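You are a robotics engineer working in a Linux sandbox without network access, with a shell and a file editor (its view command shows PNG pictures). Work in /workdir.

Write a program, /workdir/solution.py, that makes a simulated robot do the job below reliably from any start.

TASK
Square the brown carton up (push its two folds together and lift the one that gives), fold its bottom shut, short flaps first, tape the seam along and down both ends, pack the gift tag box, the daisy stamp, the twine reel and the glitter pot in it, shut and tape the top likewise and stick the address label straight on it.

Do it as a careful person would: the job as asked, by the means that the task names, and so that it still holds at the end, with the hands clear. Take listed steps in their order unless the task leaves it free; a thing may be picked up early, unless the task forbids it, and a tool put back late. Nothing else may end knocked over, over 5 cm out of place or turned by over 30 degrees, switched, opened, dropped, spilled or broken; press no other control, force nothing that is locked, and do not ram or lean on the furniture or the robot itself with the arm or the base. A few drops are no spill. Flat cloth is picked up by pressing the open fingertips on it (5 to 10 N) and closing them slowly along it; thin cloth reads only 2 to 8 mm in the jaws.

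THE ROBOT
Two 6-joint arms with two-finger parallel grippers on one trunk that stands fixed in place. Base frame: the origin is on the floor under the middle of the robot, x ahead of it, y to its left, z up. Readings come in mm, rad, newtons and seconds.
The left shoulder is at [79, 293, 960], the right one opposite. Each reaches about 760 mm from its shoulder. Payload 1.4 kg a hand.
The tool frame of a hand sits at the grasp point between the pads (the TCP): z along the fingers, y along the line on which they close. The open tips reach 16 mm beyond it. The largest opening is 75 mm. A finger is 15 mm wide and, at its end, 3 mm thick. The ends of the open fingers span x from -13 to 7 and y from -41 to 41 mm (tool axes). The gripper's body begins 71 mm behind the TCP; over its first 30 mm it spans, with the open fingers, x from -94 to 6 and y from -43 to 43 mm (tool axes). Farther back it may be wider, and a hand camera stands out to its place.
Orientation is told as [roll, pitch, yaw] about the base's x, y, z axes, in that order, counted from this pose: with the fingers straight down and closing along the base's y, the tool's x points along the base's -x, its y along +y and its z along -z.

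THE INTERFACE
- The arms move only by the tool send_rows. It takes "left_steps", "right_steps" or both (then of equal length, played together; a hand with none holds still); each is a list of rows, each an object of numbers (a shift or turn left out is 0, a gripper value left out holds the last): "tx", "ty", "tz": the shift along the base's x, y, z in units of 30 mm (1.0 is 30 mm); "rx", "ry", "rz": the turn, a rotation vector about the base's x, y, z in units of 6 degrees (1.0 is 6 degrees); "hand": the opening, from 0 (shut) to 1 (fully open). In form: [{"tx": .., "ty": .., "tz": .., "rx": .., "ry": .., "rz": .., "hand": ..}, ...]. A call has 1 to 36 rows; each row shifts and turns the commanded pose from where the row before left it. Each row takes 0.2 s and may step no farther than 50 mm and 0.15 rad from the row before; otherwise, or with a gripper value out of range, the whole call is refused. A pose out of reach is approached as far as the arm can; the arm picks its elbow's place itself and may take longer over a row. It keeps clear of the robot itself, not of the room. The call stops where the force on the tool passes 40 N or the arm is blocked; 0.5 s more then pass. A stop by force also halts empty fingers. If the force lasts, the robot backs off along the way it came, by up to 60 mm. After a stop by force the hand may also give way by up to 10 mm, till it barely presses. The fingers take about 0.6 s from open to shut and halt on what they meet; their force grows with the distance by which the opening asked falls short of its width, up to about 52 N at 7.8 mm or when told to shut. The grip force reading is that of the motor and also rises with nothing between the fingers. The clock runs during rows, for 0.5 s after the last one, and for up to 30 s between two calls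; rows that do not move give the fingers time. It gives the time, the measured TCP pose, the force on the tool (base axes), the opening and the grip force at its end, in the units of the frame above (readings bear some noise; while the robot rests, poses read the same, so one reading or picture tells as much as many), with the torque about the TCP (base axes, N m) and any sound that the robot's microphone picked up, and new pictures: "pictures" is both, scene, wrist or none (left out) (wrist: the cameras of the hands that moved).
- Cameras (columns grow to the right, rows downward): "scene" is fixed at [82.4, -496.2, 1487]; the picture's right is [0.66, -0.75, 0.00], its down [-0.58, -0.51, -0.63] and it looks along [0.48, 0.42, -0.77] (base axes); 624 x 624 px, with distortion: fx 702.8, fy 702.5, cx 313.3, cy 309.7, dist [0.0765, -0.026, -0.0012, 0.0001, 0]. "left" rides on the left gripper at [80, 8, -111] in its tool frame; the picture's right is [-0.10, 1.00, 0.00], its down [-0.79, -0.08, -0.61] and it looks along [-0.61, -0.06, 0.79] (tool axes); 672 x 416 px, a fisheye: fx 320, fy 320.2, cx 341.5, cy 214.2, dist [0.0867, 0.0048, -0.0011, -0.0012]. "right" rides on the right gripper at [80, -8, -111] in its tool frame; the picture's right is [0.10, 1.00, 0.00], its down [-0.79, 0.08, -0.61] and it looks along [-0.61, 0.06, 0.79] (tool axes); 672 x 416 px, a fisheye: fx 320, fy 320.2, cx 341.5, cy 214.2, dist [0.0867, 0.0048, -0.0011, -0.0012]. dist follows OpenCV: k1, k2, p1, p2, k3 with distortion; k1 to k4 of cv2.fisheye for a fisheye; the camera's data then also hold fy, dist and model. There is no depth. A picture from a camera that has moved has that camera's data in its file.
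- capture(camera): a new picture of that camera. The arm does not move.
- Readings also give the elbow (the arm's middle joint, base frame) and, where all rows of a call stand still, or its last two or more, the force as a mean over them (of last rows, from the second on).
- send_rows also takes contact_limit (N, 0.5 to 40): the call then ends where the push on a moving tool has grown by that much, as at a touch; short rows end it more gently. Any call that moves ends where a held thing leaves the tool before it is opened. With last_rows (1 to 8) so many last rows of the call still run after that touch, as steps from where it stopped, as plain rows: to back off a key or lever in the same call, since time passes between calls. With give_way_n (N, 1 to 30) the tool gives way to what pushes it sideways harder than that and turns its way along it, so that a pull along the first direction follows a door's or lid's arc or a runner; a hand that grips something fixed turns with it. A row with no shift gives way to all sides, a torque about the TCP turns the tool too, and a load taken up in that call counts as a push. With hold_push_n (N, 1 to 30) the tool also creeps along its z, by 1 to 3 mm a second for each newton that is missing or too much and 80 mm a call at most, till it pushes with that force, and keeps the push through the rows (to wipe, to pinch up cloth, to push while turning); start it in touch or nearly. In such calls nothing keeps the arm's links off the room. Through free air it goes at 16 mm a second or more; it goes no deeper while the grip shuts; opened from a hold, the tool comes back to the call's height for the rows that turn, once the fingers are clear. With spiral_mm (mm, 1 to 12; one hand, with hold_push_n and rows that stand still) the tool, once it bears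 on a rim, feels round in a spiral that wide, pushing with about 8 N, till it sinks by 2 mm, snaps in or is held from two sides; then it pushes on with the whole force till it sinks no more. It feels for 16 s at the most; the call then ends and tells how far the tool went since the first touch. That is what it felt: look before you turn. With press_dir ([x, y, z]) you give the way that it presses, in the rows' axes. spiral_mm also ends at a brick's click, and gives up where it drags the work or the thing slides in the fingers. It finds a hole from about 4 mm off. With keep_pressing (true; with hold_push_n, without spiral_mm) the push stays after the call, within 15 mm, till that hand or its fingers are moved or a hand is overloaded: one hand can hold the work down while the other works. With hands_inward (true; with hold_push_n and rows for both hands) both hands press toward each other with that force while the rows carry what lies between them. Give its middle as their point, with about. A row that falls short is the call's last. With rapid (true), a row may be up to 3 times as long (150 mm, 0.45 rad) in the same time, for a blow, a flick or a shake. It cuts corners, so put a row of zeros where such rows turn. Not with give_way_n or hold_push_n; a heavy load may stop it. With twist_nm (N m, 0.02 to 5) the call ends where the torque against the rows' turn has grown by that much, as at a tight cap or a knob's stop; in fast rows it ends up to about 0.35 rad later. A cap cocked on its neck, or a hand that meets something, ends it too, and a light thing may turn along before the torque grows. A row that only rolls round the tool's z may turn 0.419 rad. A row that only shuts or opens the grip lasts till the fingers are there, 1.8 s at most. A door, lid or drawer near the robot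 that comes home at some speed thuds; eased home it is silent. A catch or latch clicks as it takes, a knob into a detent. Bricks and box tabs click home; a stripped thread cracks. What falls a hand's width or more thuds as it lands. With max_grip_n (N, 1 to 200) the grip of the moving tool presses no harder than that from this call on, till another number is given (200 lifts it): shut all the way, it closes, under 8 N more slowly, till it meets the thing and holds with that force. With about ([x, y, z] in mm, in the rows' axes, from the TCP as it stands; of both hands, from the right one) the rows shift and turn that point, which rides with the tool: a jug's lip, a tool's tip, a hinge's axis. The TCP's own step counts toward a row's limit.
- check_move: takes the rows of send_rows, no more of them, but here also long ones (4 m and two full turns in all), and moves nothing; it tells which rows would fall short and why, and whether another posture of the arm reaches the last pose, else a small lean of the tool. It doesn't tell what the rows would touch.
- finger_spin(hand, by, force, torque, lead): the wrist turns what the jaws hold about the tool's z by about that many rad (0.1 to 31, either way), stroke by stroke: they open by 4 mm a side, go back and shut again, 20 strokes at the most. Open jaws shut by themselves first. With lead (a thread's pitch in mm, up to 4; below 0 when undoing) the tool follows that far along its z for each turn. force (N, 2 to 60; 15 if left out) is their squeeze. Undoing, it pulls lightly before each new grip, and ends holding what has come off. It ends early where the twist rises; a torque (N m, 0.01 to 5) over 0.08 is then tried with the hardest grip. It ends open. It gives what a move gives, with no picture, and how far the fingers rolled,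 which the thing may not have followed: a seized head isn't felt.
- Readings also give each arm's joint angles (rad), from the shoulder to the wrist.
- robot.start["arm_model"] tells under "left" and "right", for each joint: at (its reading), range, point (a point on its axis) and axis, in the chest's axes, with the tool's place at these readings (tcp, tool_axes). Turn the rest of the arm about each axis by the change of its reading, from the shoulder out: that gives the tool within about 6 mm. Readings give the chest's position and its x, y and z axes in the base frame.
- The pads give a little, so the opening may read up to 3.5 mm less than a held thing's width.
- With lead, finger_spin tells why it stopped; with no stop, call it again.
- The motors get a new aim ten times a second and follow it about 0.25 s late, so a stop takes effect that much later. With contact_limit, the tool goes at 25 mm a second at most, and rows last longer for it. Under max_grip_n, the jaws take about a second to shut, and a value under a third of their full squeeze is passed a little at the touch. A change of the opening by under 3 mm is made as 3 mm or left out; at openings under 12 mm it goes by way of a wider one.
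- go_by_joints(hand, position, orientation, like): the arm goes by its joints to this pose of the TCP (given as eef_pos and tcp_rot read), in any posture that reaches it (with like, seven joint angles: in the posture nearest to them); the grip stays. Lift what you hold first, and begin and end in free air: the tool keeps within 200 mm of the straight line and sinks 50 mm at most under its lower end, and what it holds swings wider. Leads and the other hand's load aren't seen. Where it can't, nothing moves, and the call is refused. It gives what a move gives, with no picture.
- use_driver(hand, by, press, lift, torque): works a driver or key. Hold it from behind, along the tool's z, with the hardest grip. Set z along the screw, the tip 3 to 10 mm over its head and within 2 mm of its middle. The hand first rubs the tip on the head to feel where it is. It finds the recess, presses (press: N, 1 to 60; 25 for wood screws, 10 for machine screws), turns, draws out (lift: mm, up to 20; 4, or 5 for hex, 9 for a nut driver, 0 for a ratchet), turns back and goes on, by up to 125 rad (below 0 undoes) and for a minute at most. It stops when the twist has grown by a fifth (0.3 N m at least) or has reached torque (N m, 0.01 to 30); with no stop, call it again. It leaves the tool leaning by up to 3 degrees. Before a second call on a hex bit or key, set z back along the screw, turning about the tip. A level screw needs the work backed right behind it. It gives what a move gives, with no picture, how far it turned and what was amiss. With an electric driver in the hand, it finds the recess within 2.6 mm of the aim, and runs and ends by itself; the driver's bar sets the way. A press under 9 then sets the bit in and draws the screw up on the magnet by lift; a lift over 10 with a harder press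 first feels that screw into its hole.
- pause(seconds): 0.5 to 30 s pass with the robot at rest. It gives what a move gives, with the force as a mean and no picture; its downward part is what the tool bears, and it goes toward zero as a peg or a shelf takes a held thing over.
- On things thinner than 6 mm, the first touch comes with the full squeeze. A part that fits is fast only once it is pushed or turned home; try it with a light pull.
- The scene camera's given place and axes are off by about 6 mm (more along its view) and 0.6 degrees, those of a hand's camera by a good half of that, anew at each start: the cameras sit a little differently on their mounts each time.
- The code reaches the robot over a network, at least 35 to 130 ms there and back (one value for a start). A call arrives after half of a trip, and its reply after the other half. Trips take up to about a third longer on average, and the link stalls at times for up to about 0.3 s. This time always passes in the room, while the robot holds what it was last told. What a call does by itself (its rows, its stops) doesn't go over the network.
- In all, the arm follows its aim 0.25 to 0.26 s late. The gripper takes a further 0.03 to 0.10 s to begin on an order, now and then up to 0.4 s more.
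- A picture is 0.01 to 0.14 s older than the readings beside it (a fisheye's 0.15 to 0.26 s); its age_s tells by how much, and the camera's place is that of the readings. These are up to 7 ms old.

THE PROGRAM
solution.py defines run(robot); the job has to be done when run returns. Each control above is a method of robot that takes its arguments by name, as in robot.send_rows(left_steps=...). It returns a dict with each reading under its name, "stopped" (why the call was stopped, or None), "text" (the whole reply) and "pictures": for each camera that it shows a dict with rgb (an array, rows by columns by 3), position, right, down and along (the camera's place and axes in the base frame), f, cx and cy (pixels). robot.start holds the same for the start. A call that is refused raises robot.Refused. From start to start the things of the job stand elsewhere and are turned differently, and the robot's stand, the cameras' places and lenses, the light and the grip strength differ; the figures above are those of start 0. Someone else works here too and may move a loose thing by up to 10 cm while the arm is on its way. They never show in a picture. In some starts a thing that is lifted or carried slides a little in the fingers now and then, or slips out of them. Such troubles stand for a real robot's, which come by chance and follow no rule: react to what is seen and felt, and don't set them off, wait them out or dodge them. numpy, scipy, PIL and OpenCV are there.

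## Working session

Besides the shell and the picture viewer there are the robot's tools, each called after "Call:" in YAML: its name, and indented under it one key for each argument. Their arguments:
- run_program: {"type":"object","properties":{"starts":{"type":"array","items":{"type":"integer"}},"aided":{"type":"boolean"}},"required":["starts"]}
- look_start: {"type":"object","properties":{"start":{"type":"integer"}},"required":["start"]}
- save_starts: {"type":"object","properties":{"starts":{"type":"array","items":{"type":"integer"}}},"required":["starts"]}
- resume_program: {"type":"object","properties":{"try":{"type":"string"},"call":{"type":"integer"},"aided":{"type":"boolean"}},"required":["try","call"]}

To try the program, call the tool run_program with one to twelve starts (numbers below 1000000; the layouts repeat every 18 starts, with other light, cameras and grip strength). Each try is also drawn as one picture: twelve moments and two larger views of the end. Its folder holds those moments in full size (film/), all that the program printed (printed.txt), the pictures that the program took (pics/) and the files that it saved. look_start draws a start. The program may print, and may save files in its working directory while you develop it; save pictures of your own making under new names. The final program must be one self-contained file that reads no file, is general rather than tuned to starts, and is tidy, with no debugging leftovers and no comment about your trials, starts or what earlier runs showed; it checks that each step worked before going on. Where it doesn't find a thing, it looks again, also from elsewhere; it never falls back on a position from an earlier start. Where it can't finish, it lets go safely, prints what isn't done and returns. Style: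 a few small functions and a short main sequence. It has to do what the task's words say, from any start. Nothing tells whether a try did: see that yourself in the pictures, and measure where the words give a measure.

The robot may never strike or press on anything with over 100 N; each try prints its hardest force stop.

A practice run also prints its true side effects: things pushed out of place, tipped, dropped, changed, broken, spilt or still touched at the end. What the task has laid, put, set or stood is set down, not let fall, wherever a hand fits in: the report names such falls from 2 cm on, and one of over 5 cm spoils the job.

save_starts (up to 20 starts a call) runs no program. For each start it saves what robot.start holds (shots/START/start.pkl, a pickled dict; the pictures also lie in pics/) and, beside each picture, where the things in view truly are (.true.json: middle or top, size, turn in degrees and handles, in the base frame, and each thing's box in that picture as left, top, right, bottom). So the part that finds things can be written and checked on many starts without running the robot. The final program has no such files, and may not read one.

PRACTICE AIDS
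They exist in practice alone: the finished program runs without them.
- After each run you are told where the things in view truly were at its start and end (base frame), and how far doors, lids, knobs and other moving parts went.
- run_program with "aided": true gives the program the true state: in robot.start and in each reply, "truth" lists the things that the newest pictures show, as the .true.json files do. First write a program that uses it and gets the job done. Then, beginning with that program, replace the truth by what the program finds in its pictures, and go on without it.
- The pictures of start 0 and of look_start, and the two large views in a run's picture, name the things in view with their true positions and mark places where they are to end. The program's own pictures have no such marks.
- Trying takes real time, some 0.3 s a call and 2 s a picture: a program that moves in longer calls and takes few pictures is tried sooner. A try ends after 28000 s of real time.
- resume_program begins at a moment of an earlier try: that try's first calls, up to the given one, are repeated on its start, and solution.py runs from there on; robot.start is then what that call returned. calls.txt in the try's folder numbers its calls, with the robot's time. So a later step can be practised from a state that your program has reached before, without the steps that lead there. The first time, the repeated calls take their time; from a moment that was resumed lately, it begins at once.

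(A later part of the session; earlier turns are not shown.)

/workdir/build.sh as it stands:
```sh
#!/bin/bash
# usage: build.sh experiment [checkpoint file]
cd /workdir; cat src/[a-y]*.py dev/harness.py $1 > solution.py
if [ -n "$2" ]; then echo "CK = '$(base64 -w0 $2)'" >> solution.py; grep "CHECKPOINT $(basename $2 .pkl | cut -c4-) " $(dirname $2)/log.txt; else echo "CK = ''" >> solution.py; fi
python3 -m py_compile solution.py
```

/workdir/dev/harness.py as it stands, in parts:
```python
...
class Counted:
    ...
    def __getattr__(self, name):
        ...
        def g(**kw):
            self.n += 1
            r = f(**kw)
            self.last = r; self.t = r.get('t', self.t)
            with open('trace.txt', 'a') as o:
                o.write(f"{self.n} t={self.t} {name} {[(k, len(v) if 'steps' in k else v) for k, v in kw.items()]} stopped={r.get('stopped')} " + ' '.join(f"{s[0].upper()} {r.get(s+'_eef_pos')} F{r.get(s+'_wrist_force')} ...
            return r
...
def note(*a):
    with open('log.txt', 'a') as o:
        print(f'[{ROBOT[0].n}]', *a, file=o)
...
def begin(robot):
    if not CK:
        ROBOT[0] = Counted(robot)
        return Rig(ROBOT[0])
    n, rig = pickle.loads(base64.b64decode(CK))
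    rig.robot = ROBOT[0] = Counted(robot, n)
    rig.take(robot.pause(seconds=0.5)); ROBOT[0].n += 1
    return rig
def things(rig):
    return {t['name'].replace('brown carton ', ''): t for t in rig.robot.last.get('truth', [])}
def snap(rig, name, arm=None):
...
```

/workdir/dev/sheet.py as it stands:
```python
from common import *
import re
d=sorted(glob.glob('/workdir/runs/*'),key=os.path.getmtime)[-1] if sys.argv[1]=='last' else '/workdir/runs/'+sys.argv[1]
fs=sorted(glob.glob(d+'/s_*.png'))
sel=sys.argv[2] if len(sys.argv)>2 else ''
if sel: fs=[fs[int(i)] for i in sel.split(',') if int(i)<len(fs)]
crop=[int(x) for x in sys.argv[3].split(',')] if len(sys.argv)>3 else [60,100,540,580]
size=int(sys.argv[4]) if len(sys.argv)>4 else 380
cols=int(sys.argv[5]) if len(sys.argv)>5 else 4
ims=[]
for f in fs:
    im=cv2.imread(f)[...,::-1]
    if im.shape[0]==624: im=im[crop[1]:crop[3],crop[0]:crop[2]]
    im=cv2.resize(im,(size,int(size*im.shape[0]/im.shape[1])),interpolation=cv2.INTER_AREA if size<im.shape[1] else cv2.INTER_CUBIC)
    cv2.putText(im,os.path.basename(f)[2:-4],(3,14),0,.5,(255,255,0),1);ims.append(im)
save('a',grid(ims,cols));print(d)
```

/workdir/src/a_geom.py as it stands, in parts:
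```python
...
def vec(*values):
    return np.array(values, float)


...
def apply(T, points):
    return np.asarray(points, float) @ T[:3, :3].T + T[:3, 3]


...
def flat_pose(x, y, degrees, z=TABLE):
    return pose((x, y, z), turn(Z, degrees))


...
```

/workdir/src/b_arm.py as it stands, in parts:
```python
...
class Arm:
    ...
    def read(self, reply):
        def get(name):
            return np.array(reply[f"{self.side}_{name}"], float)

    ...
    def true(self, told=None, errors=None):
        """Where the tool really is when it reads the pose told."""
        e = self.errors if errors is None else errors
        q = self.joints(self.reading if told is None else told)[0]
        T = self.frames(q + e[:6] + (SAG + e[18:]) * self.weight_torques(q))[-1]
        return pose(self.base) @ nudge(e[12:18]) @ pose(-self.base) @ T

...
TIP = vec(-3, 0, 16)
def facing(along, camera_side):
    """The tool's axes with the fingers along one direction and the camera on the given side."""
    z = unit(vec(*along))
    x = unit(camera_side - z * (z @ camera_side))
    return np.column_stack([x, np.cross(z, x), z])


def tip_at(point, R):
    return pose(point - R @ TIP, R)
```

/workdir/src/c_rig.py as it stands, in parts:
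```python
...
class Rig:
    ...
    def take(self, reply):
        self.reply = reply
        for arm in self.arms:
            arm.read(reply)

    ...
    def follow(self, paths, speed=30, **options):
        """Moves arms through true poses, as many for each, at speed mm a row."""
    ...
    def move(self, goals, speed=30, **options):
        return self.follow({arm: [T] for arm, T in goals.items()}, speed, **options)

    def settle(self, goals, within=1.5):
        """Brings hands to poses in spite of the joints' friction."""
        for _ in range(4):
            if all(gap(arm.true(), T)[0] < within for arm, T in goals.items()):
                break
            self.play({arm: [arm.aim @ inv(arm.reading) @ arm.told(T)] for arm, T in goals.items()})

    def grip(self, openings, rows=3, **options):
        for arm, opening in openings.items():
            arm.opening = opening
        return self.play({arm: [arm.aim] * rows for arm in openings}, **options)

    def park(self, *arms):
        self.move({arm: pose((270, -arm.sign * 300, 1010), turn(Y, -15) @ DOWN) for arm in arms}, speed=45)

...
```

```bash
cd /workdir/dev; d=$(python3 sheet.py last 1,2,3,4,5,6,7,8,9,10,11,12); cat $d/log.txt
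```

```text
[28] [3.5 4.2 1.7 1.7 1.5 1.7 0.9 2.7]
[28] [3.5 3.8 2.  1.9 1.5 2.  1.  2.6]
[28] left 8 8 [-0.1 -0.6  0.2  1.5  2.1 -2.2] [ 5.8 -2.6  2.1] [-5.  -1.5 -1.4]
[55] [ 2.   4.2  1.4  2.3 27.3  2.5  1.8  1.3]
[55] [2.3 3.  1.6 2.  1.4 1.6 1.9]
[55] right 8 7 [ 0.3 -0.4 -0.6 -3.1 -1.3  2.4] [ 3.2 -2.   4.2] [-25.5  -2.4   1.1]
[56] CHECKPOINT cal t 73.3
[57] start ([425.0, -140.0, 742.0], -90.0, 0) bb0 rb-0 fb0 lb0 bt0 rt-0 bw178 rw2 | L [ 269.8  302.3 1008.5] [ 0.3 -0.4 -0.9] R [ 272.9 -299.5 1011.9] [ 2.  -2.3  2. ]
[65] ready ([425.0, -140.0, 742.0], -90.0, 0) lb0 fb0 lt0 ft0 lw2 rw2 bw178 | L [408.8 -20.2 755.1] [-2.1  2.3  0.6] R [ 431.3 -426.5  790.3] [-4.1 -2.3 25.2]
[67] readyL ([425.0, -140.0, 742.0], -90.0, 0) lb0 fb0 lt0 ft0 lw2 rw2 bw178 | L [408.8 -20.3 755.2] [-2.3  2.1  0.5] R [ 431.2 -426.5  790.2] [-4.9 -1.9 25.1]
[69] readyR ([425.0, -140.0, 742.0], -90.0, 0) lb0 fb0 lt0 rt-0 lw2 rw2 bw178 | L [408.9 -20.4 755.2] [-2.5  1.5  1.3] R [ 431.3 -426.5  790.2] [-4.8 -1.2 25.2]
[71] push ([425.0, -140.0, 742.0], -90.0, 0) lb0 fb0 rt-0 lt0 bt0 lw2 rw2 bw178 | L [409.2 -20.7 755.2] [-1.7  1.4  0.7] R [ 443.5 -412.9  787. ] [-1.1 -5.2 14.1]
[73] a10 ([425.0, -140.0, 742.0], -90.0, 0) lb0 fb0 rt-0 lt0 bt0 lw2 rw2 bw178 | L [409.3 -20.7 755.2] [-2.1  1.2  1.2] R [ 440.8 -405.8  788.8] [ 3.9 -5.2  6.4]
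[75] a25 ([425.0, -140.0, 742.0], -90.0, 0) rb-0 lb0 rt-0 lt0 bt0 rw2 lw2 bw178 | L [409.4 -20.8 755.3] [-1.9  1.5  0.9] R [ 415.3 -378.9  801.7] [ 4.8 -2.6 -2.4]
[77] a45 ([425.0, -140.0, 742.0], -90.0, 0) lb0 rb-0 bb0 lt0 rt-0 bt0 lw2 rw2 bw178 | L [409.5 -20.9 755.3] [-1.3  1.8  1.1] R [ 413.3 -352.8  839. ] [ 3.5 -2.8 -1.1]
[79] a70 ([425.0, -140.0, 742.0], -90.0, 0) lb0 fb0 bb0 lt0 bt0 ft0 lw2 bw178 rw2 | L [409.5 -21.  755.4] [-1.7  0.8  0.3] R [ 412.1 -301.7  871.7] [ 3.4 -3.3 -0.8]
[81] a90 ([425.0, -140.0, 742.0], -90.0, 0) lb0 fb0 bb0 lt0 ft0 bt0 lw2 bw178 rw2 | L [409.6 -21.1 755.5] [-0.7  0.3  1.2] R [ 412.1 -254.4  881.4] [ 4.  -2.8 -0.3]
[83] a105 ([425.0, -140.0, 742.0], -90.0, 0) lb0 fb0 bb0 lt0 ft0 bt0 lw2 bw178 rw2 | L [409.6 -21.2 755.5] [-0.8  0.9 -0.1] R [ 412.3 -219.7  875.7] [ 4.7 -1.6 -0.3]
[85] free ([425.0, -140.0, 742.0], -90.0, 0) lb0 fb0 rb-0 lt0 ft0 rt-0 lw2 rw2 bw178 | L [409.8 -21.  755.8] [-0.7  1.2  0.3] R [ 413.9 -348.7  925. ] [-4.   3.  -1.4]
[87] free5 ([425.0, -140.0, 742.0], -90.0, 0) lb0 fb0 rb-0 lt0 ft0 rt-0 lw2 rw2 bw178 | L [409.8 -21.  755.8] [-0.7  1.2  0.3] R [ 413.9 -348.7  925. ] [-4.   3.  -1.4]
```

View /workdir/v/a.png

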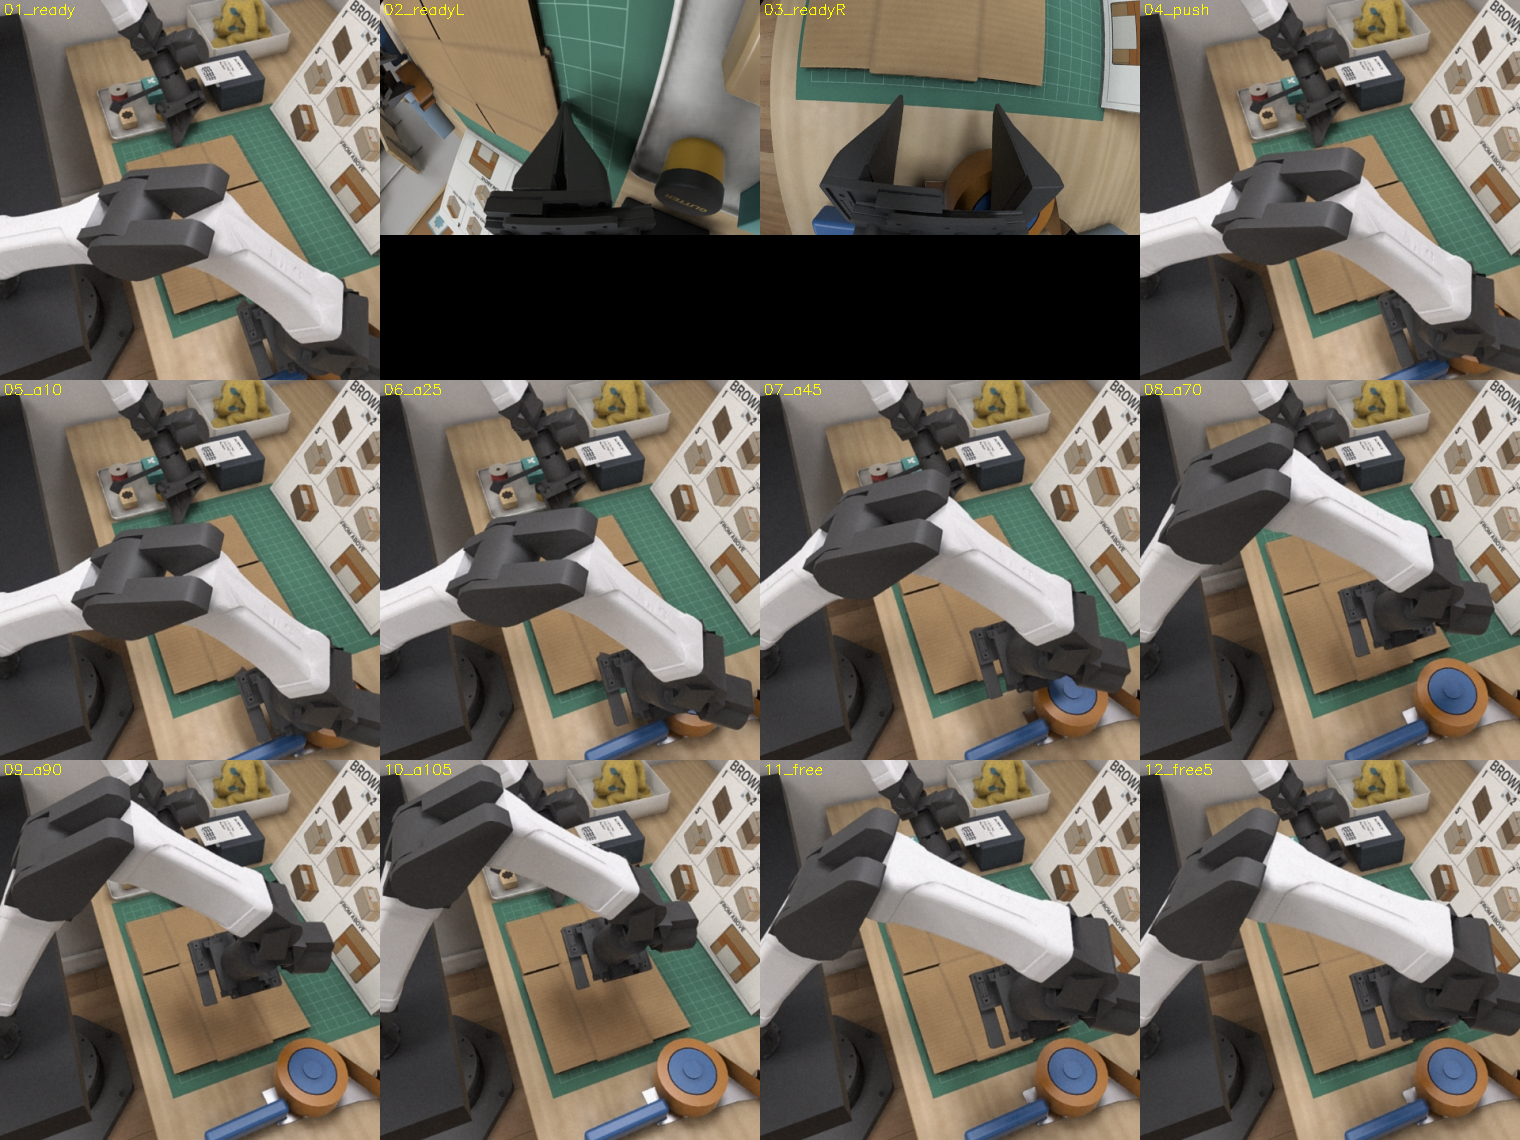

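```bash
cd /workdir; cat > dev/e1.py <<'E'

def run(robot):
    rig=begin(robot)
    L,R=rig.arms
    C=flat_pose(425-9,-140-2,0)
    P=lambda *p: apply(C,p)
    RL=facing((0.25,-0.62,-1),vec(-1,0,0))
    RR=facing((0.1,0.18,-1),-X)
    rig.grip({L:0,R:0})
    rig.move({L:tip_at(P(0,125,80),RL),R:tip_at(P(0,-270,100),RR)})
    g={L:tip_at(P(0,113,3),RL),R:tip_at(P(0,-270,3),RR)}
    rig.move(g,speed=15);rig.settle(g)
    snap(rig,'readyR',R)
    def at(a,r): return tip_at(P(0,-105-r*np.cos(np.radians(a)),3+r*np.sin(np.radians(a))),facing((0.1,0.18+a/100,-1),-X))
    rig.move({R:at(0,138)},speed=5);snap(rig,'push')
    for a in (10,25,45,70,90,105):
        rig.follow({R:[at(a-5,138),at(a,138)]},speed=10);snap(rig,f'a{a}')
    snap(rig,'L',L)
    rig.move({R:at(60,200)},speed=10);snap(rig,'free')
    rig.robot.pause(seconds=5);snap(rig,'free5')
    rig.move({L:tip_at(P(0,160,100),RL),R:at(60,260)})
    rig.park(L,R);snap(rig,'parked')
    note(json.dumps(things(rig)))
E
./build.sh dev/e1.py runs/007_start16/ck_cal.pkl
```

```text
[56] CHECKPOINT cal t 73.3
```

Call:
resume_program:
  try: "runs/007_start16"
  call: 56
  aided: true

```text
start 16: the program ran to its end; ended at 114 s after 33 calls; force stops 0; side effects: none; picture: runs/008_start16/film.png
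truly, at the start (base frame, mm): brown carton middle [425.0, -140.0, 742.0], turned -90.0 degrees; gift tag box middle [422.0, 160.0, 758.0], turned -90.0 degrees; brown carton inside top [380.0, -140.0, 818.0], turned -90.0 degrees; daisy stamp middle [338.0, 83.0, 756.0], turned -90.0 degrees; twine reel middle [338.0, 167.0, 761.0], turned -90.0 degrees; glitter pot middle [422.0, 75.0, 761.0], turned -90.0 degrees; address label middle [579.0, 105.0, 815.0], turned -90.0 degrees; brown carton left bottom flap middle [340.0, -110.0, 748.0], turned to 0.0 degrees (shut 90.0, open 0.0); brown carton front bottom flap middle [336.0, -140.0, 742.0], turned to 0.0 degrees (shut 90.0, open 0.0); picking tray middle [380.0, 125.0, 746.0], turned -90.0 degrees; brown carton left wall middle [425.0, -110.0, 748.0], turned to 2.0 degrees (shut 90.0, open 0.0); brown carton back bottom flap middle [336.0, -290.0, 751.0], turned to 0.0 degrees (shut 90.0, open 0.0); brown carton left top flap middle [510.0, -110.0, 748.0], turned to 0.0 degrees (shut 90.0, open 0.0); brown carton back wall middle [425.0, -290.0, 751.0], turned to 178.0 degrees (shut 90.0, open 0.0); brown carton front top flap middle [514.0, -140.0, 742.0], turned to 0.0 degrees (shut 90.0, open 0.0); brown carton right bottom flap middle [340.0, -320.0, 744.0], turned to -0.0 degrees (shut 90.0, open 0.0)
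truly, at the end (base frame, mm): brown carton middle [424.0, -132.0, 742.0], turned -90.0 degrees; gift tag box middle [422.0, 160.0, 758.0], turned -90.0 degrees; brown carton inside top [379.0, -131.0, 819.0], turned -90.0 degrees; daisy stamp middle [338.0, 83.0, 756.0], turned -90.0 degrees; twine reel middle [338.0, 167.0, 761.0], turned -90.0 degrees; glitter pot middle [422.0, 75.0, 761.0], turned -90.0 degrees; address label middle [579.0, 105.0, 815.0], turned -90.0 degrees; brown carton back bottom flap middle [334.0, -281.0, 751.0], turned to 0.4 degrees (shut 90.0, open 0.0); brown carton right bottom flap middle [338.0, -311.0, 744.0], turned to -0.0 degrees (shut 90.0, open 0.0); picking tray middle [380.0, 125.0, 746.0], turned -90.0 degrees; brown carton back wall middle [423.0, -281.0, 751.0], turned to 178.0 degrees (shut 90.0, open 0.0); brown carton right wall middle [423.0, -312.0, 744.0], turned to 2.0 degrees (shut 90.0, open 0.0); brown carton front bottom flap middle [335.0, -131.0, 742.0], turned to -0.0 degrees (shut 90.0, open 0.0); brown carton left bottom flap middle [339.0, -101.0, 748.0], turned to 0.3 degrees (shut 90.0, open 0.0); brown carton left wall middle [424.0, -101.0, 748.0], turned to 2.0 degrees (shut 90.0, open 0.0); brown carton back top flap middle [512.0, -282.0, 751.0], turned to 0.4 degrees (shut 90.0, open 0.0)
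truly, parts that move: brown carton left bottom flap turns from 90 (shut) to 0 (open) degrees: 0 at the start, 0 to 0.3 on the way, 0.3 at the end; brown carton front bottom flap turns from 90 (shut) to 0 (open) degrees: 0 at the start, -0.1 to 0 on the way, -0 at the end; brown carton left wall turns from 90 (shut) to 0 (open) degrees: 2 at the start, 2 to 2.1 on the way, 2 at the end; brown carton back bottom flap turns from 90 (shut) to 0 (open) degrees: 0 at the start, 0 to 0.4 on the way, 0.4 at the end; brown carton left top flap turns from 90 (shut) to 0 (open) degrees: 0 at the start, 0 to 0.3 on the way, 0.3 at the end; brown carton back wall turns from 90 (shut) to 0 (open) degrees: 178 at the start, 177.9 to 178 on the way, 178 at the end; brown carton front top flap turns from 90 (shut) to 0 (open) degrees: 0 at the start, -0.1 to 0 on the way, -0 at the end; brown carton right bottom flap turns from 90 (shut) to 0 (open) degrees: -0 at the start, -0 to -0 on the way, -0 at the end
```

```bash
cd /workdir/dev; d=$(python3 sheet.py last); cut -c1-250 $d/log.txt
```

```text
[66] readyR ([425.0, -140.0, 742.0], -90.0, 0) lb0 rb-0 fb0 lt0 rt-0 lw2 rw2 bw178 | L [410.2 -21.4 754.5] [1.3 0.7 1.8] R [ 410.7 -414.9  757.3] [-1.8  1.3  0.7]
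[68] push ([425.0, -139.0, 742.0], -90.0, 0) rb-0 lb0 bb0 lt0 bt0 rw2 lw2 bw178 | L [410.2 -21.4 754.5] [0.5 0.3 1.8] R [ 412.2 -398.5  757.3] [ 3.7 -4.1  1.1]
[70] a10 ([424.0, -136.0, 746.0], -91.0, 2) rb-0 lb0 bb0 lt0 bt0 rw2 lw2 bw178 | L [410.2 -21.4 754.5] [0.5 0.8 1.8] R [ 408.2 -395.3  772.3] [-0.4 -0.1 -2.4]
[72] a25 ([425.0, -135.0, 755.0], -90.0, 7) rb-0 lb0 bb0 fb0 lt0 rw2 lw2 bw178 | L [410.2 -21.3 754.5] [0.4 0.7 2.1] R [ 410.9 -392.6  803.9] [-0.4 -1.6 -2.2]
[74] a45 ([426.0, -133.0, 766.0], -89.0, 14) lb0 rb-0 fb0 bb0 lt0 ft0 lw2 rw2 bw178 | L [410.2 -21.2 754.4] [0.  0.2 3. ] R [ 415.1 -384.7  840.8] [ 0.6 -5.9 -0.8]
[76] a70 ([430.0, -129.0, 775.0], -88.0, 18) lb0 rb-0 fb0 bb0 lt0 ft0 lw2 rw2 bw178 | L [410.3 -19.9 754.5] [-0.3  2.9  3.5] R [ 426.  -372.5  869.6] [  1.2 -15.    2.5]
[78] a90 ([439.0, -122.0, 777.0], -83.0, 20) lb0 rb-0 fb0 bb0 lt0 ft0 lw2 rw2 bw178 | L [410.9 -14.4 754.2] [0.  4.1 5.9] R [ 453.4 -358.5  878.8] [ -0.2 -20.    5.3]
[80] a105 ([449.0, -112.0, 778.0], -77.0, 20) rb-0 lb0 bb0 lt0 ft0 lw2 rw2 bw178 | L [411.1  -7.6 754.4] [0.9 5.5 7.3] R [ 484.9 -343.4  879.1] [  6.7 -24.3   8.2]
[82] L ([449.0, -112.0, 778.0], -77.0, 20) rb-0 lb0 bb0 fb0 lt0 bt0 lw2 rw2 bw178 | L [411.   -7.3 754.3] [0.9 6.4 8. ] R [ 484.8 -343.2  879.1] [  6.3 -24.8   7.5]
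[84] free ([424.0, -131.0, 745.0], -90.0, 2) lb0 fb-0 rb-0 lt0 ft-0 rt-0 lw2 rw2 bw178 | L [409.  -18.  756.5] [-0.4  0.7  2.6] R [ 410.5 -355.5  930.1] [-2.  2.  0.]
[86] free5 ([424.0, -132.0, 745.0], -90.0, 2) lb0 fb-0 rb-0 lt0 ft-0 rt-0 lw2 rw2 bw178 | L [409.  -18.  756.5] [-0.4  0.7  2.6] R [ 410.5 -355.5  930.1] [-2.  2.  0.]
[86] OUT OF REACH right -0.29211226437128923 [ 427.  -381.2  985.1] [-0.4  0.9 -0.8  1.8  0.7 -0.5]
[87] OUT OF REACH right -0.114903564750644 [ 408.5 -370.1  987.4] [-0.4  0.7 -0.5  1.7  0.6 -0.5]
[89] parked ([424.0, -132.0, 742.0], -90.0, 0) bb0 rb-0 fb-0 lb0 bt0 rt-0 bw178 rw2 lw2 | L [270.9 263.7 933.5] [ 1.3 -2.1 -0.6] R [ 272.4 -273.8  967.8] [ 2.5 -1.   1.7]
[89] {"brown carton": {"name": "brown carton", "centre": [424.0, -132.0, 742.0], "size": [210.0, 101.0, 4.0], "yaw": -90.0, "tilt": 0, "foot_top_z": [740.0, 744.0]}, "gift tag box": {"name": "gift tag box", "centre": [422.0, 160.0, 758.0], "size": [7
```

View /workdir/v/a.png

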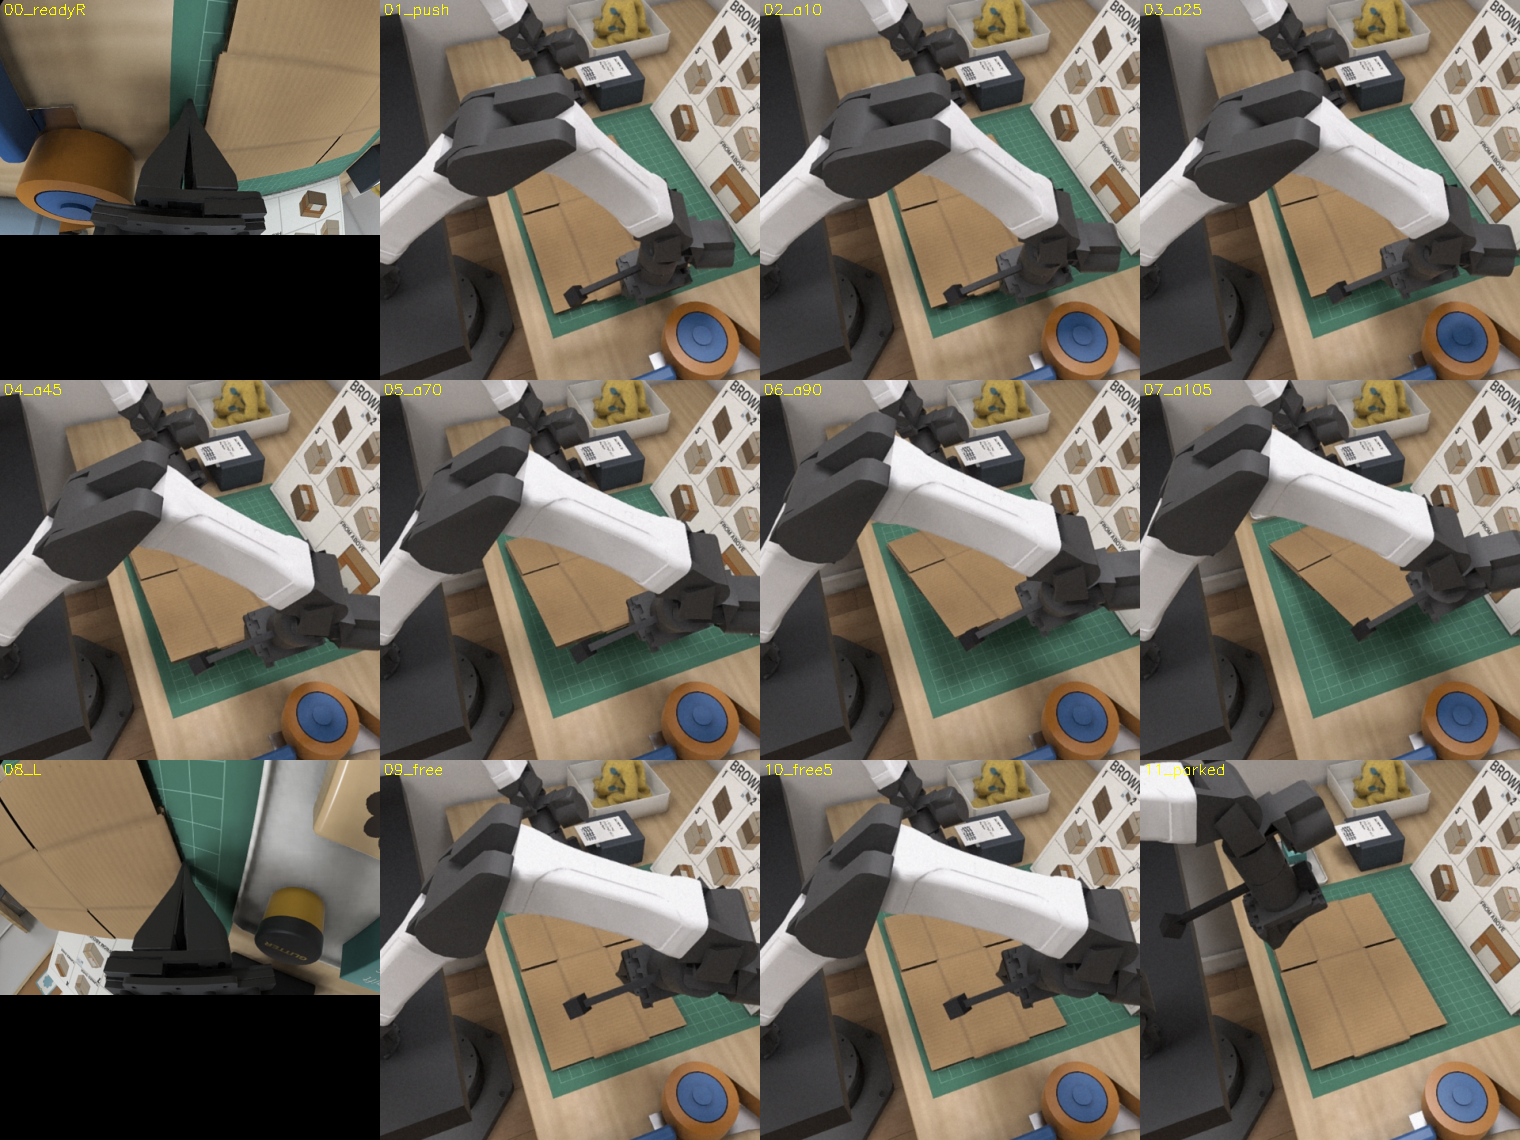

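```bash
cd /workdir; tail -4 runs/008_start16/trace.txt | cut -c1-400; python3 - <<'E'
s=open('dev/harness.py').read()
s=s.replace("""if any(w in l for w in ('sound', 'short', 'heard', 'micro')))""","""if not any(l.startswith(w) for w in ('t:', 'left_', 'right_', 'chest', 'left joints allow', 'right joints allow', 'taken')))""")
s+='''
def state(rig, name):
    rig.take(rig.robot.pause(seconds=0.5))
    T = things(rig); c = T.get('brown carton')
    note(name, (c['centre'], c['yaw'], c['tilt']) if c else '', ' '.join(f"{''.join(w[0] for w in n.split()[:2])}{t['now']:.1f}" for n, t in sorted(T.items(), key=lambda i: i[0].split()[1:]) if 'now' in t),
         '| L', apply(rig.left.true(), TIP), np.array(rig.reply['left_mean force']), 'R', apply(rig.right.true(), TIP), np.array(rig.reply['right_mean force']))
def wall(rig):
    T = things(rig)
    return T['left wall']['now'] if 'left wall' in T else T['right wall']['now'] if 'right wall' in T else 180 - T['back wall']['now']
'''
open('dev/harness.py','w').write(s)
E
cat > dev/e1.py <<'E'

def run(robot):
    rig=begin(robot)
    L,R=rig.arms
    rig.grip({L:0,R:0})
    snap(rig,'start')
    for ll,lr in ((0.3,0.3),(0.6,0.3),(0.05,0.3),(0.3,0.05)):
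        c=things(rig)['brown carton']
        C=flat_pose(c['centre'][0]-9,c['centre'][1]-2,c['yaw']+90)
        P=lambda *p: apply(C,p)
        RL=facing((0.5,-ll*1.1,-1),vec(-1,0,0))
        RR=facing((0.2,lr,-1),-X)
        rig.move({L:tip_at(P(0,120,60),RL),R:tip_at(P(0,-266,60),RR)})
        g={L:tip_at(P(0,116,2),RL),R:tip_at(P(0,-266,2),RR)}
        rig.move(g,speed=15);rig.settle(g)
        state(rig,f'ready {ll} {lr}')
        for d in (8,14,20,26,32):
            st=rig.move({L:tip_at(P(0,108-d*0.9,2),RL),R:tip_at(P(0,-258+d,3),RR)},speed=5);state(rig,f'push {d} {st}')
            if wall(rig)>5 or st: break
        snap(rig,'pushed')
        if wall(rig)>5: return
        rig.move(g,speed=10)
        rig.move({L:tip_at(P(0,120,60),RL),R:tip_at(P(0,-266,60),RR)})
E
./build.sh dev/e1.py runs/007_start16/ck_cal.pkl
```

```text
86 t=110.9 capture [('camera', 'scene')] stopped=None  
87 t=112.0 send_rows [('left_steps', 4), ('right_steps', 4)] stopped=None L [414.5, -14.1, 771.9] F[3.7, -2.6, -3.2] w0.0 R [423.9, -355.6, 941.9] F[-4.0, 2.7, -2.0] w0.0 right hand out of reach, approached as far as the arm can: row 1 (row 1: joint 4 at its end (1 is at the shoulder); short by 5.0 mm and 0.0 rad)
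88 t=114.3 send_rows [('left_steps', 8), ('right_steps', 8)] stopped=None L [284.2, 260.2, 936.0] F[1.3, -2.1, -0.6] w0.0 R [283.6, -273.5, 963.4] F[2.5, -1.0, 1.7] w0.0 
89 t=114.3 capture [('camera', 'scene')] stopped=None  
[56] CHECKPOINT cal t 73.3
```

Call:
resume_program:
  try: "runs/007_start16"
  call: 56
  aided: true

```text
start 16: the program ran to its end; ended at 165 s after 81 calls; force stops 0; side effects: none; picture: runs/009_start16/film.png
truly, at the start (base frame, mm): brown carton middle [425.0, -140.0, 742.0], turned -90.0 degrees; gift tag box middle [422.0, 160.0, 758.0], turned -90.0 degrees; brown carton inside top [380.0, -140.0, 818.0], turned -90.0 degrees; daisy stamp middle [338.0, 83.0, 756.0], turned -90.0 degrees; twine reel middle [338.0, 167.0, 761.0], turned -90.0 degrees; glitter pot middle [422.0, 75.0, 761.0], turned -90.0 degrees; address label middle [579.0, 105.0, 815.0], turned -90.0 degrees; brown carton left bottom flap middle [340.0, -110.0, 748.0], turned to 0.0 degrees (shut 90.0, open 0.0); brown carton front bottom flap middle [336.0, -140.0, 742.0], turned to 0.0 degrees (shut 90.0, open 0.0); picking tray middle [380.0, 125.0, 746.0], turned -90.0 degrees; brown carton left wall middle [425.0, -110.0, 748.0], turned to 2.0 degrees (shut 90.0, open 0.0); brown carton back bottom flap middle [336.0, -290.0, 751.0], turned to 0.0 degrees (shut 90.0, open 0.0); brown carton left top flap middle [510.0, -110.0, 748.0], turned to 0.0 degrees (shut 90.0, open 0.0); brown carton back wall middle [425.0, -290.0, 751.0], turned to 178.0 degrees (shut 90.0, open 0.0); brown carton front top flap middle [514.0, -140.0, 742.0], turned to 0.0 degrees (shut 90.0, open 0.0); brown carton right bottom flap middle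 [340.0, -320.0, 744.0], turned to -0.0 degrees (shut 90.0, open 0.0)
truly, at the end (base frame, mm): brown carton middle [431.0, -154.0, 742.0], turned -91.0 degrees; gift tag box middle [422.0, 160.0, 758.0], turned -90.0 degrees; brown carton inside top [386.0, -153.0, 818.0], turned -91.0 degrees; daisy stamp middle [338.0, 83.0, 756.0], turned -90.0 degrees; twine reel middle [338.0, 167.0, 761.0], turned -90.0 degrees; glitter pot middle [422.0, 75.0, 761.0], turned -90.0 degrees; address label middle [579.0, 105.0, 815.0], turned -90.0 degrees; brown carton right wall middle [426.0, -334.0, 744.0], turned to 2.0 degrees (shut 90.0, open 0.0); brown carton left wall middle [432.0, -124.0, 748.0], turned to 2.0 degrees (shut 90.0, open 0.0); blue tape gun middle [455.0, -525.0, 769.0], turned 0.0 degrees; brown carton back wall middle [427.0, -304.0, 751.0], turned to 178.0 degrees (shut 90.0, open 0.0); brown carton left bottom flap middle [347.0, -122.0, 748.0], turned to 0.0 degrees (shut 90.0, open 0.0); brown carton right bottom flap middle [342.0, -332.0, 744.0], turned to -0.0 degrees (shut 90.0, open 0.0); brown carton right top flap middle [511.0, -336.0, 744.0], turned to -0.0 degrees (shut 90.0, open 0.0); brown carton left top flap middle [517.0, -126.0, 748.0], turned to 0.0 degrees (shut 90.0, open 0.0); brown carton back bottom flap middle [338.0, -302.0, 751.0], turned to 0.0 degrees (shut 90.0, open 0.0)
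truly, parts that move: brown carton left bottom flap turns from 90 (shut) to 0 (open) degrees: 0 at the start, 0 to 0 on the way, 0 at the end; brown carton front bottom flap turns from 90 (shut) to 0 (open) degrees: 0 at the start, 0 to 0 on the way, 0 at the end; brown carton left wall turns from 90 (shut) to 0 (open) degrees: 2 at the start, 2 to 2 on the way, 2 at the end; brown carton back bottom flap turns from 90 (shut) to 0 (open) degrees: 0 at the start, 0 to 0 on the way, 0 at the end; brown carton left top flap turns from 90 (shut) to 0 (open) degrees: 0 at the start, 0 to 0 on the way, 0 at the end; brown carton back wall turns from 90 (shut) to 0 (open) degrees: 178 at the start, 178 to 178 on the way, 178 at the end; brown carton front top flap turns from 90 (shut) to 0 (open) degrees: 0 at the start, 0 to 0 on the way, 0 at the end; brown carton right bottom flap turns from 90 (shut) to 0 (open) degrees: -0 at the start, -0 to -0 on the way, -0 at the end
```

```bash
cd /workdir/dev; d=$(python3 sheet.py last); cut -c1-250 $d/log.txt | sed 's/[lrfb][bt]-\?0.[0-9] //g'
```

```text
[59] start ([425.0, -140.0, 742.0], -90.0, 0) bb0 rb-0 fb0 lb0 bt0 rt-0 bw178 rw2 | L [ 269.8  301.7 1008.2] [ 0.9 -0.2 -0.8] R [ 270.5 -299.7 1010.4] [ 2.2 -0.2  1.9]
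[65] ready 0.3 0.3 ([425.0, -140.0, 742.0], -90.0, 0) lw2.0 rw2.0 bw178.0 | L [416.5 -26.1 743.4] [-2.9  3.8  4.8] R [ 415.8 -407.4  742.6] [-2.9  1.3  3.1]
[67] push 8 None ([425.0, -144.0, 742.0], -90.0, 0) lw2.0 rw2.0 bw178.0 | L [417.1 -37.3 746.4] [-2.3  3.4  1.5] R [ 416.7 -402.6  743. ] [ 2.6 -4.3  1.3]
[69] push 14 None ([426.0, -145.0, 742.0], -90.0, 0) rw2.0 lw2.0 bw178.0 | L [417.5 -39.1 746.3] [-3.3  5.1  2.7] R [ 416.8 -401.6  743.1] [ 2.5 -5.6  0.9]
[71] push 20 None ([426.0, -145.0, 742.0], -90.0, 0) rw2.0 lw2.0 bw178.0 | L [417.6 -39.3 746.2] [-3.7  6.   3.8] R [ 416.9 -401.3  743.2] [ 1.9 -6.6  1. ]
[73] push 26 None ([426.0, -145.0, 742.0], -90.0, 0) rw2.0 lw2.0 bw178.0 | L [417.9 -39.3 746.3] [-3.8  7.1  4.2] R [ 417.2 -400.7  742.9] [ 1.6 -7.3  1.8]
[75] push 32 None ([426.0, -145.0, 742.0], -90.0, 0) rw2.0 lw2.0 bw178.0 | L [418.1 -39.6 746.1] [-4.5  8.6  6. ] R [ 417.7 -400.5  742.9] [ 1.6 -8.9  2.2]
[76] pushed ([426.0, -145.0, 742.0], -90.0, 0) lb0 rb-0 bb0 fb0 lt0 rw2 lw2 bw178 | L [408.5 -36.3 758.9] [-4.   8.4  6.1] R [ 411.5 -403.3  757.7] [ 1.8 -8.5  1.7]
[84] ready 0.6 0.3 ([427.0, -145.0, 742.0], -90.0, 0) rw2.0 lw2.0 bw178.0 | L [419.2 -31.3 742.9] [-1.2  1.9  4.8] R [ 417.7 -411.7  742.7] [-3.4  2.3  3.1]
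[86] push 8 None ([427.0, -149.0, 742.0], -90.0, 0) rw2.0 lw2.0 bw178.0 | L [419.  -42.5 745.8] [-2.7  3.1  1.5] R [ 418.8 -406.8  743.3] [ 2.5 -4.2  0.8]
[88] push 14 None ([427.0, -150.0, 742.0], -91.0, 0) rw2.0 lw2.0 bw178.0 | L [419.6 -43.5 745.1] [-3.1  5.2  3.2] R [ 418.8 -406.1  742.9] [ 0.3 -4.5  1.3]
[90] push 20 None ([428.0, -150.0, 742.0], -91.0, 0) rw2.0 lw2.0 bw178.0 | L [420.2 -43.8 744.8] [-4.2  6.8  4.8] R [ 418.9 -405.8  742.9] [ 2.3 -6.4  1.8]
[92] push 26 None ([428.0, -150.0, 742.0], -91.0, 0) rw2.0 lw2.0 bw178.0 | L [420.4 -44.5 744.6] [-4.5  9.3  6.7] R [ 419.1 -405.7  742.8] [ 1.3 -7.6  2.2]
[94] push 32 None ([429.0, -150.0, 742.0], -91.0, 0) rw2.0 lw2.0 bw178.0 | L [421.1 -45.2 744.5] [-5.5 11.4  8.8] R [ 419.7 -405.8  742.9] [ 1.6 -8.6  2.3]
[95] pushed ([429.0, -150.0, 742.0], -91.0, 0) rb-0 lb0 bb0 lt0 bt0 rw2 lw2 bw178 | L [412.1 -38.4 756.2] [-6.6 10.8  9.5] R [ 413.4 -408.8  757.7] [ 0.8 -8.6  2.4]
[104] ready 0.05 0.3 ([430.0, -151.0, 742.0], -91.0, 0) lw2.0 rw2.0 bw178.0 | L [424.1 -37.1 743.4] [-0.9  1.   3.9] R [ 417.1 -418.7  742.8] [0.3 0.3 3.8]
[106] push 8 None ([430.0, -153.0, 742.0], -91.0, 0) lw2.0 rw2.0 bw178.0 | L [424.7 -46.5 745. ] [-2.7  4.6  0.7] R [ 418.2 -412.5  742.9] [ 3.1 -4.   0.8]
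[108] push 14 None ([430.0, -156.0, 742.0], -91.0, 0) lw2.0 rw2.0 bw178.0 | L [424.9 -49.1 745. ] [-3.2  5.1  1. ] R [ 418.3 -412.1  743. ] [ 2.4 -5.1  0.7]
[110] push 20 None ([431.0, -155.0, 742.0], -91.0, 0) lw2.0 rw2.0 bw178.0 | L [424.6 -48.7 744.9] [-3.5  6.3  2.1] R [ 419.2 -410.7  742.9] [ 2.5 -6.1  0.3]
[112] push 26 None ([431.0, -154.0, 742.0], -91.0, 0) lw2.0 rw2.0 bw178.0 | L [424.8 -48.4 745. ] [-3.2  7.4  2.1] R [ 419.3 -409.9  743.2] [ 1.1 -6.4  1.2]
[114] push 32 None ([432.0, -152.0, 742.0], -91.0, 0) lw2.0 rw2.0 bw178.0 | L [424.7 -47.5 745. ] [-3.5  8.4  2.7] R [ 421.2 -407.9  743.2] [ 2.1 -7.6  0.9]
[115] pushed ([432.0, -152.0, 742.0], -91.0, 0) lb0 rb-0 fb0 bb0 lt0 lw2 rw2 bw178 | L [415.  -47.8 758. ] [-3.7  8.2  2.4] R [ 414.9 -411.1  757.9] [ 1.8 -7.6  0.5]
[124] ready 0.3 0.05 ([431.0, -152.0, 742.0], -91.0, 0) lw2.0 rw2.0 bw178.0 | L [424.3 -38.6 743.3] [-2.1  2.5  5.2] R [ 417.9 -420.2  742.4] [ 0.6 -1.   3.4]
[126] push 8 None ([431.0, -154.0, 742.0], -91.0, 0) rw2.0 lw2.0 bw178.0 | L [425.4 -47.3 744.2] [-2.   3.3  1.2] R [ 419.9 -412.3  742.8] [ 3.3 -2.3 -0.1]
[128] push 14 None ([432.0, -154.0, 742.0], -91.0, 0) rw2.0 lw2.0 bw178.0 | L [425.9 -47.6 744. ] [-3.3  5.4  2.1] R [ 419.5 -411.9  742.7] [ 2.8 -3.9 -0.3]
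[130] push 20 None ([432.0, -154.0, 742.0], -91.0, 0) rw2.0 lw2.0 bw178.0 | L [425.7 -48.  743.9] [-3.9  6.5  3.4] R [ 419.8 -411.5  743. ] [ 2.9 -5.  -0.5]
[132] push 26 None ([432.0, -154.0, 742.0], -91.0, 0) rw2.0 lw2.0 bw178.0 | L [425.6 -48.4 743.8] [-4.   7.4  4.5] R [ 419.9 -411.4  743.1] [ 2.7 -6.5 -0.6]
[134] push 32 None ([432.0, -154.0, 742.0], -91.0, 0) rw2.0 lw2.0 bw178.0 | L [425.6 -48.6 743.6] [-4.2  9.   5.8] R [ 420.1 -411.3  743.2] [ 2.9 -7.8 -0.9]
[135] pushed ([432.0, -154.0, 742.0], -91.0, 0) lb0 rb-0 bb0 fb0 lt0 rw2 lw2 bw178 | L [416.1 -45.5 756.4] [-4.6  8.8  6. ] R [ 414.  -410.7  758.3] [ 2.2 -7.4 -1.1]
```

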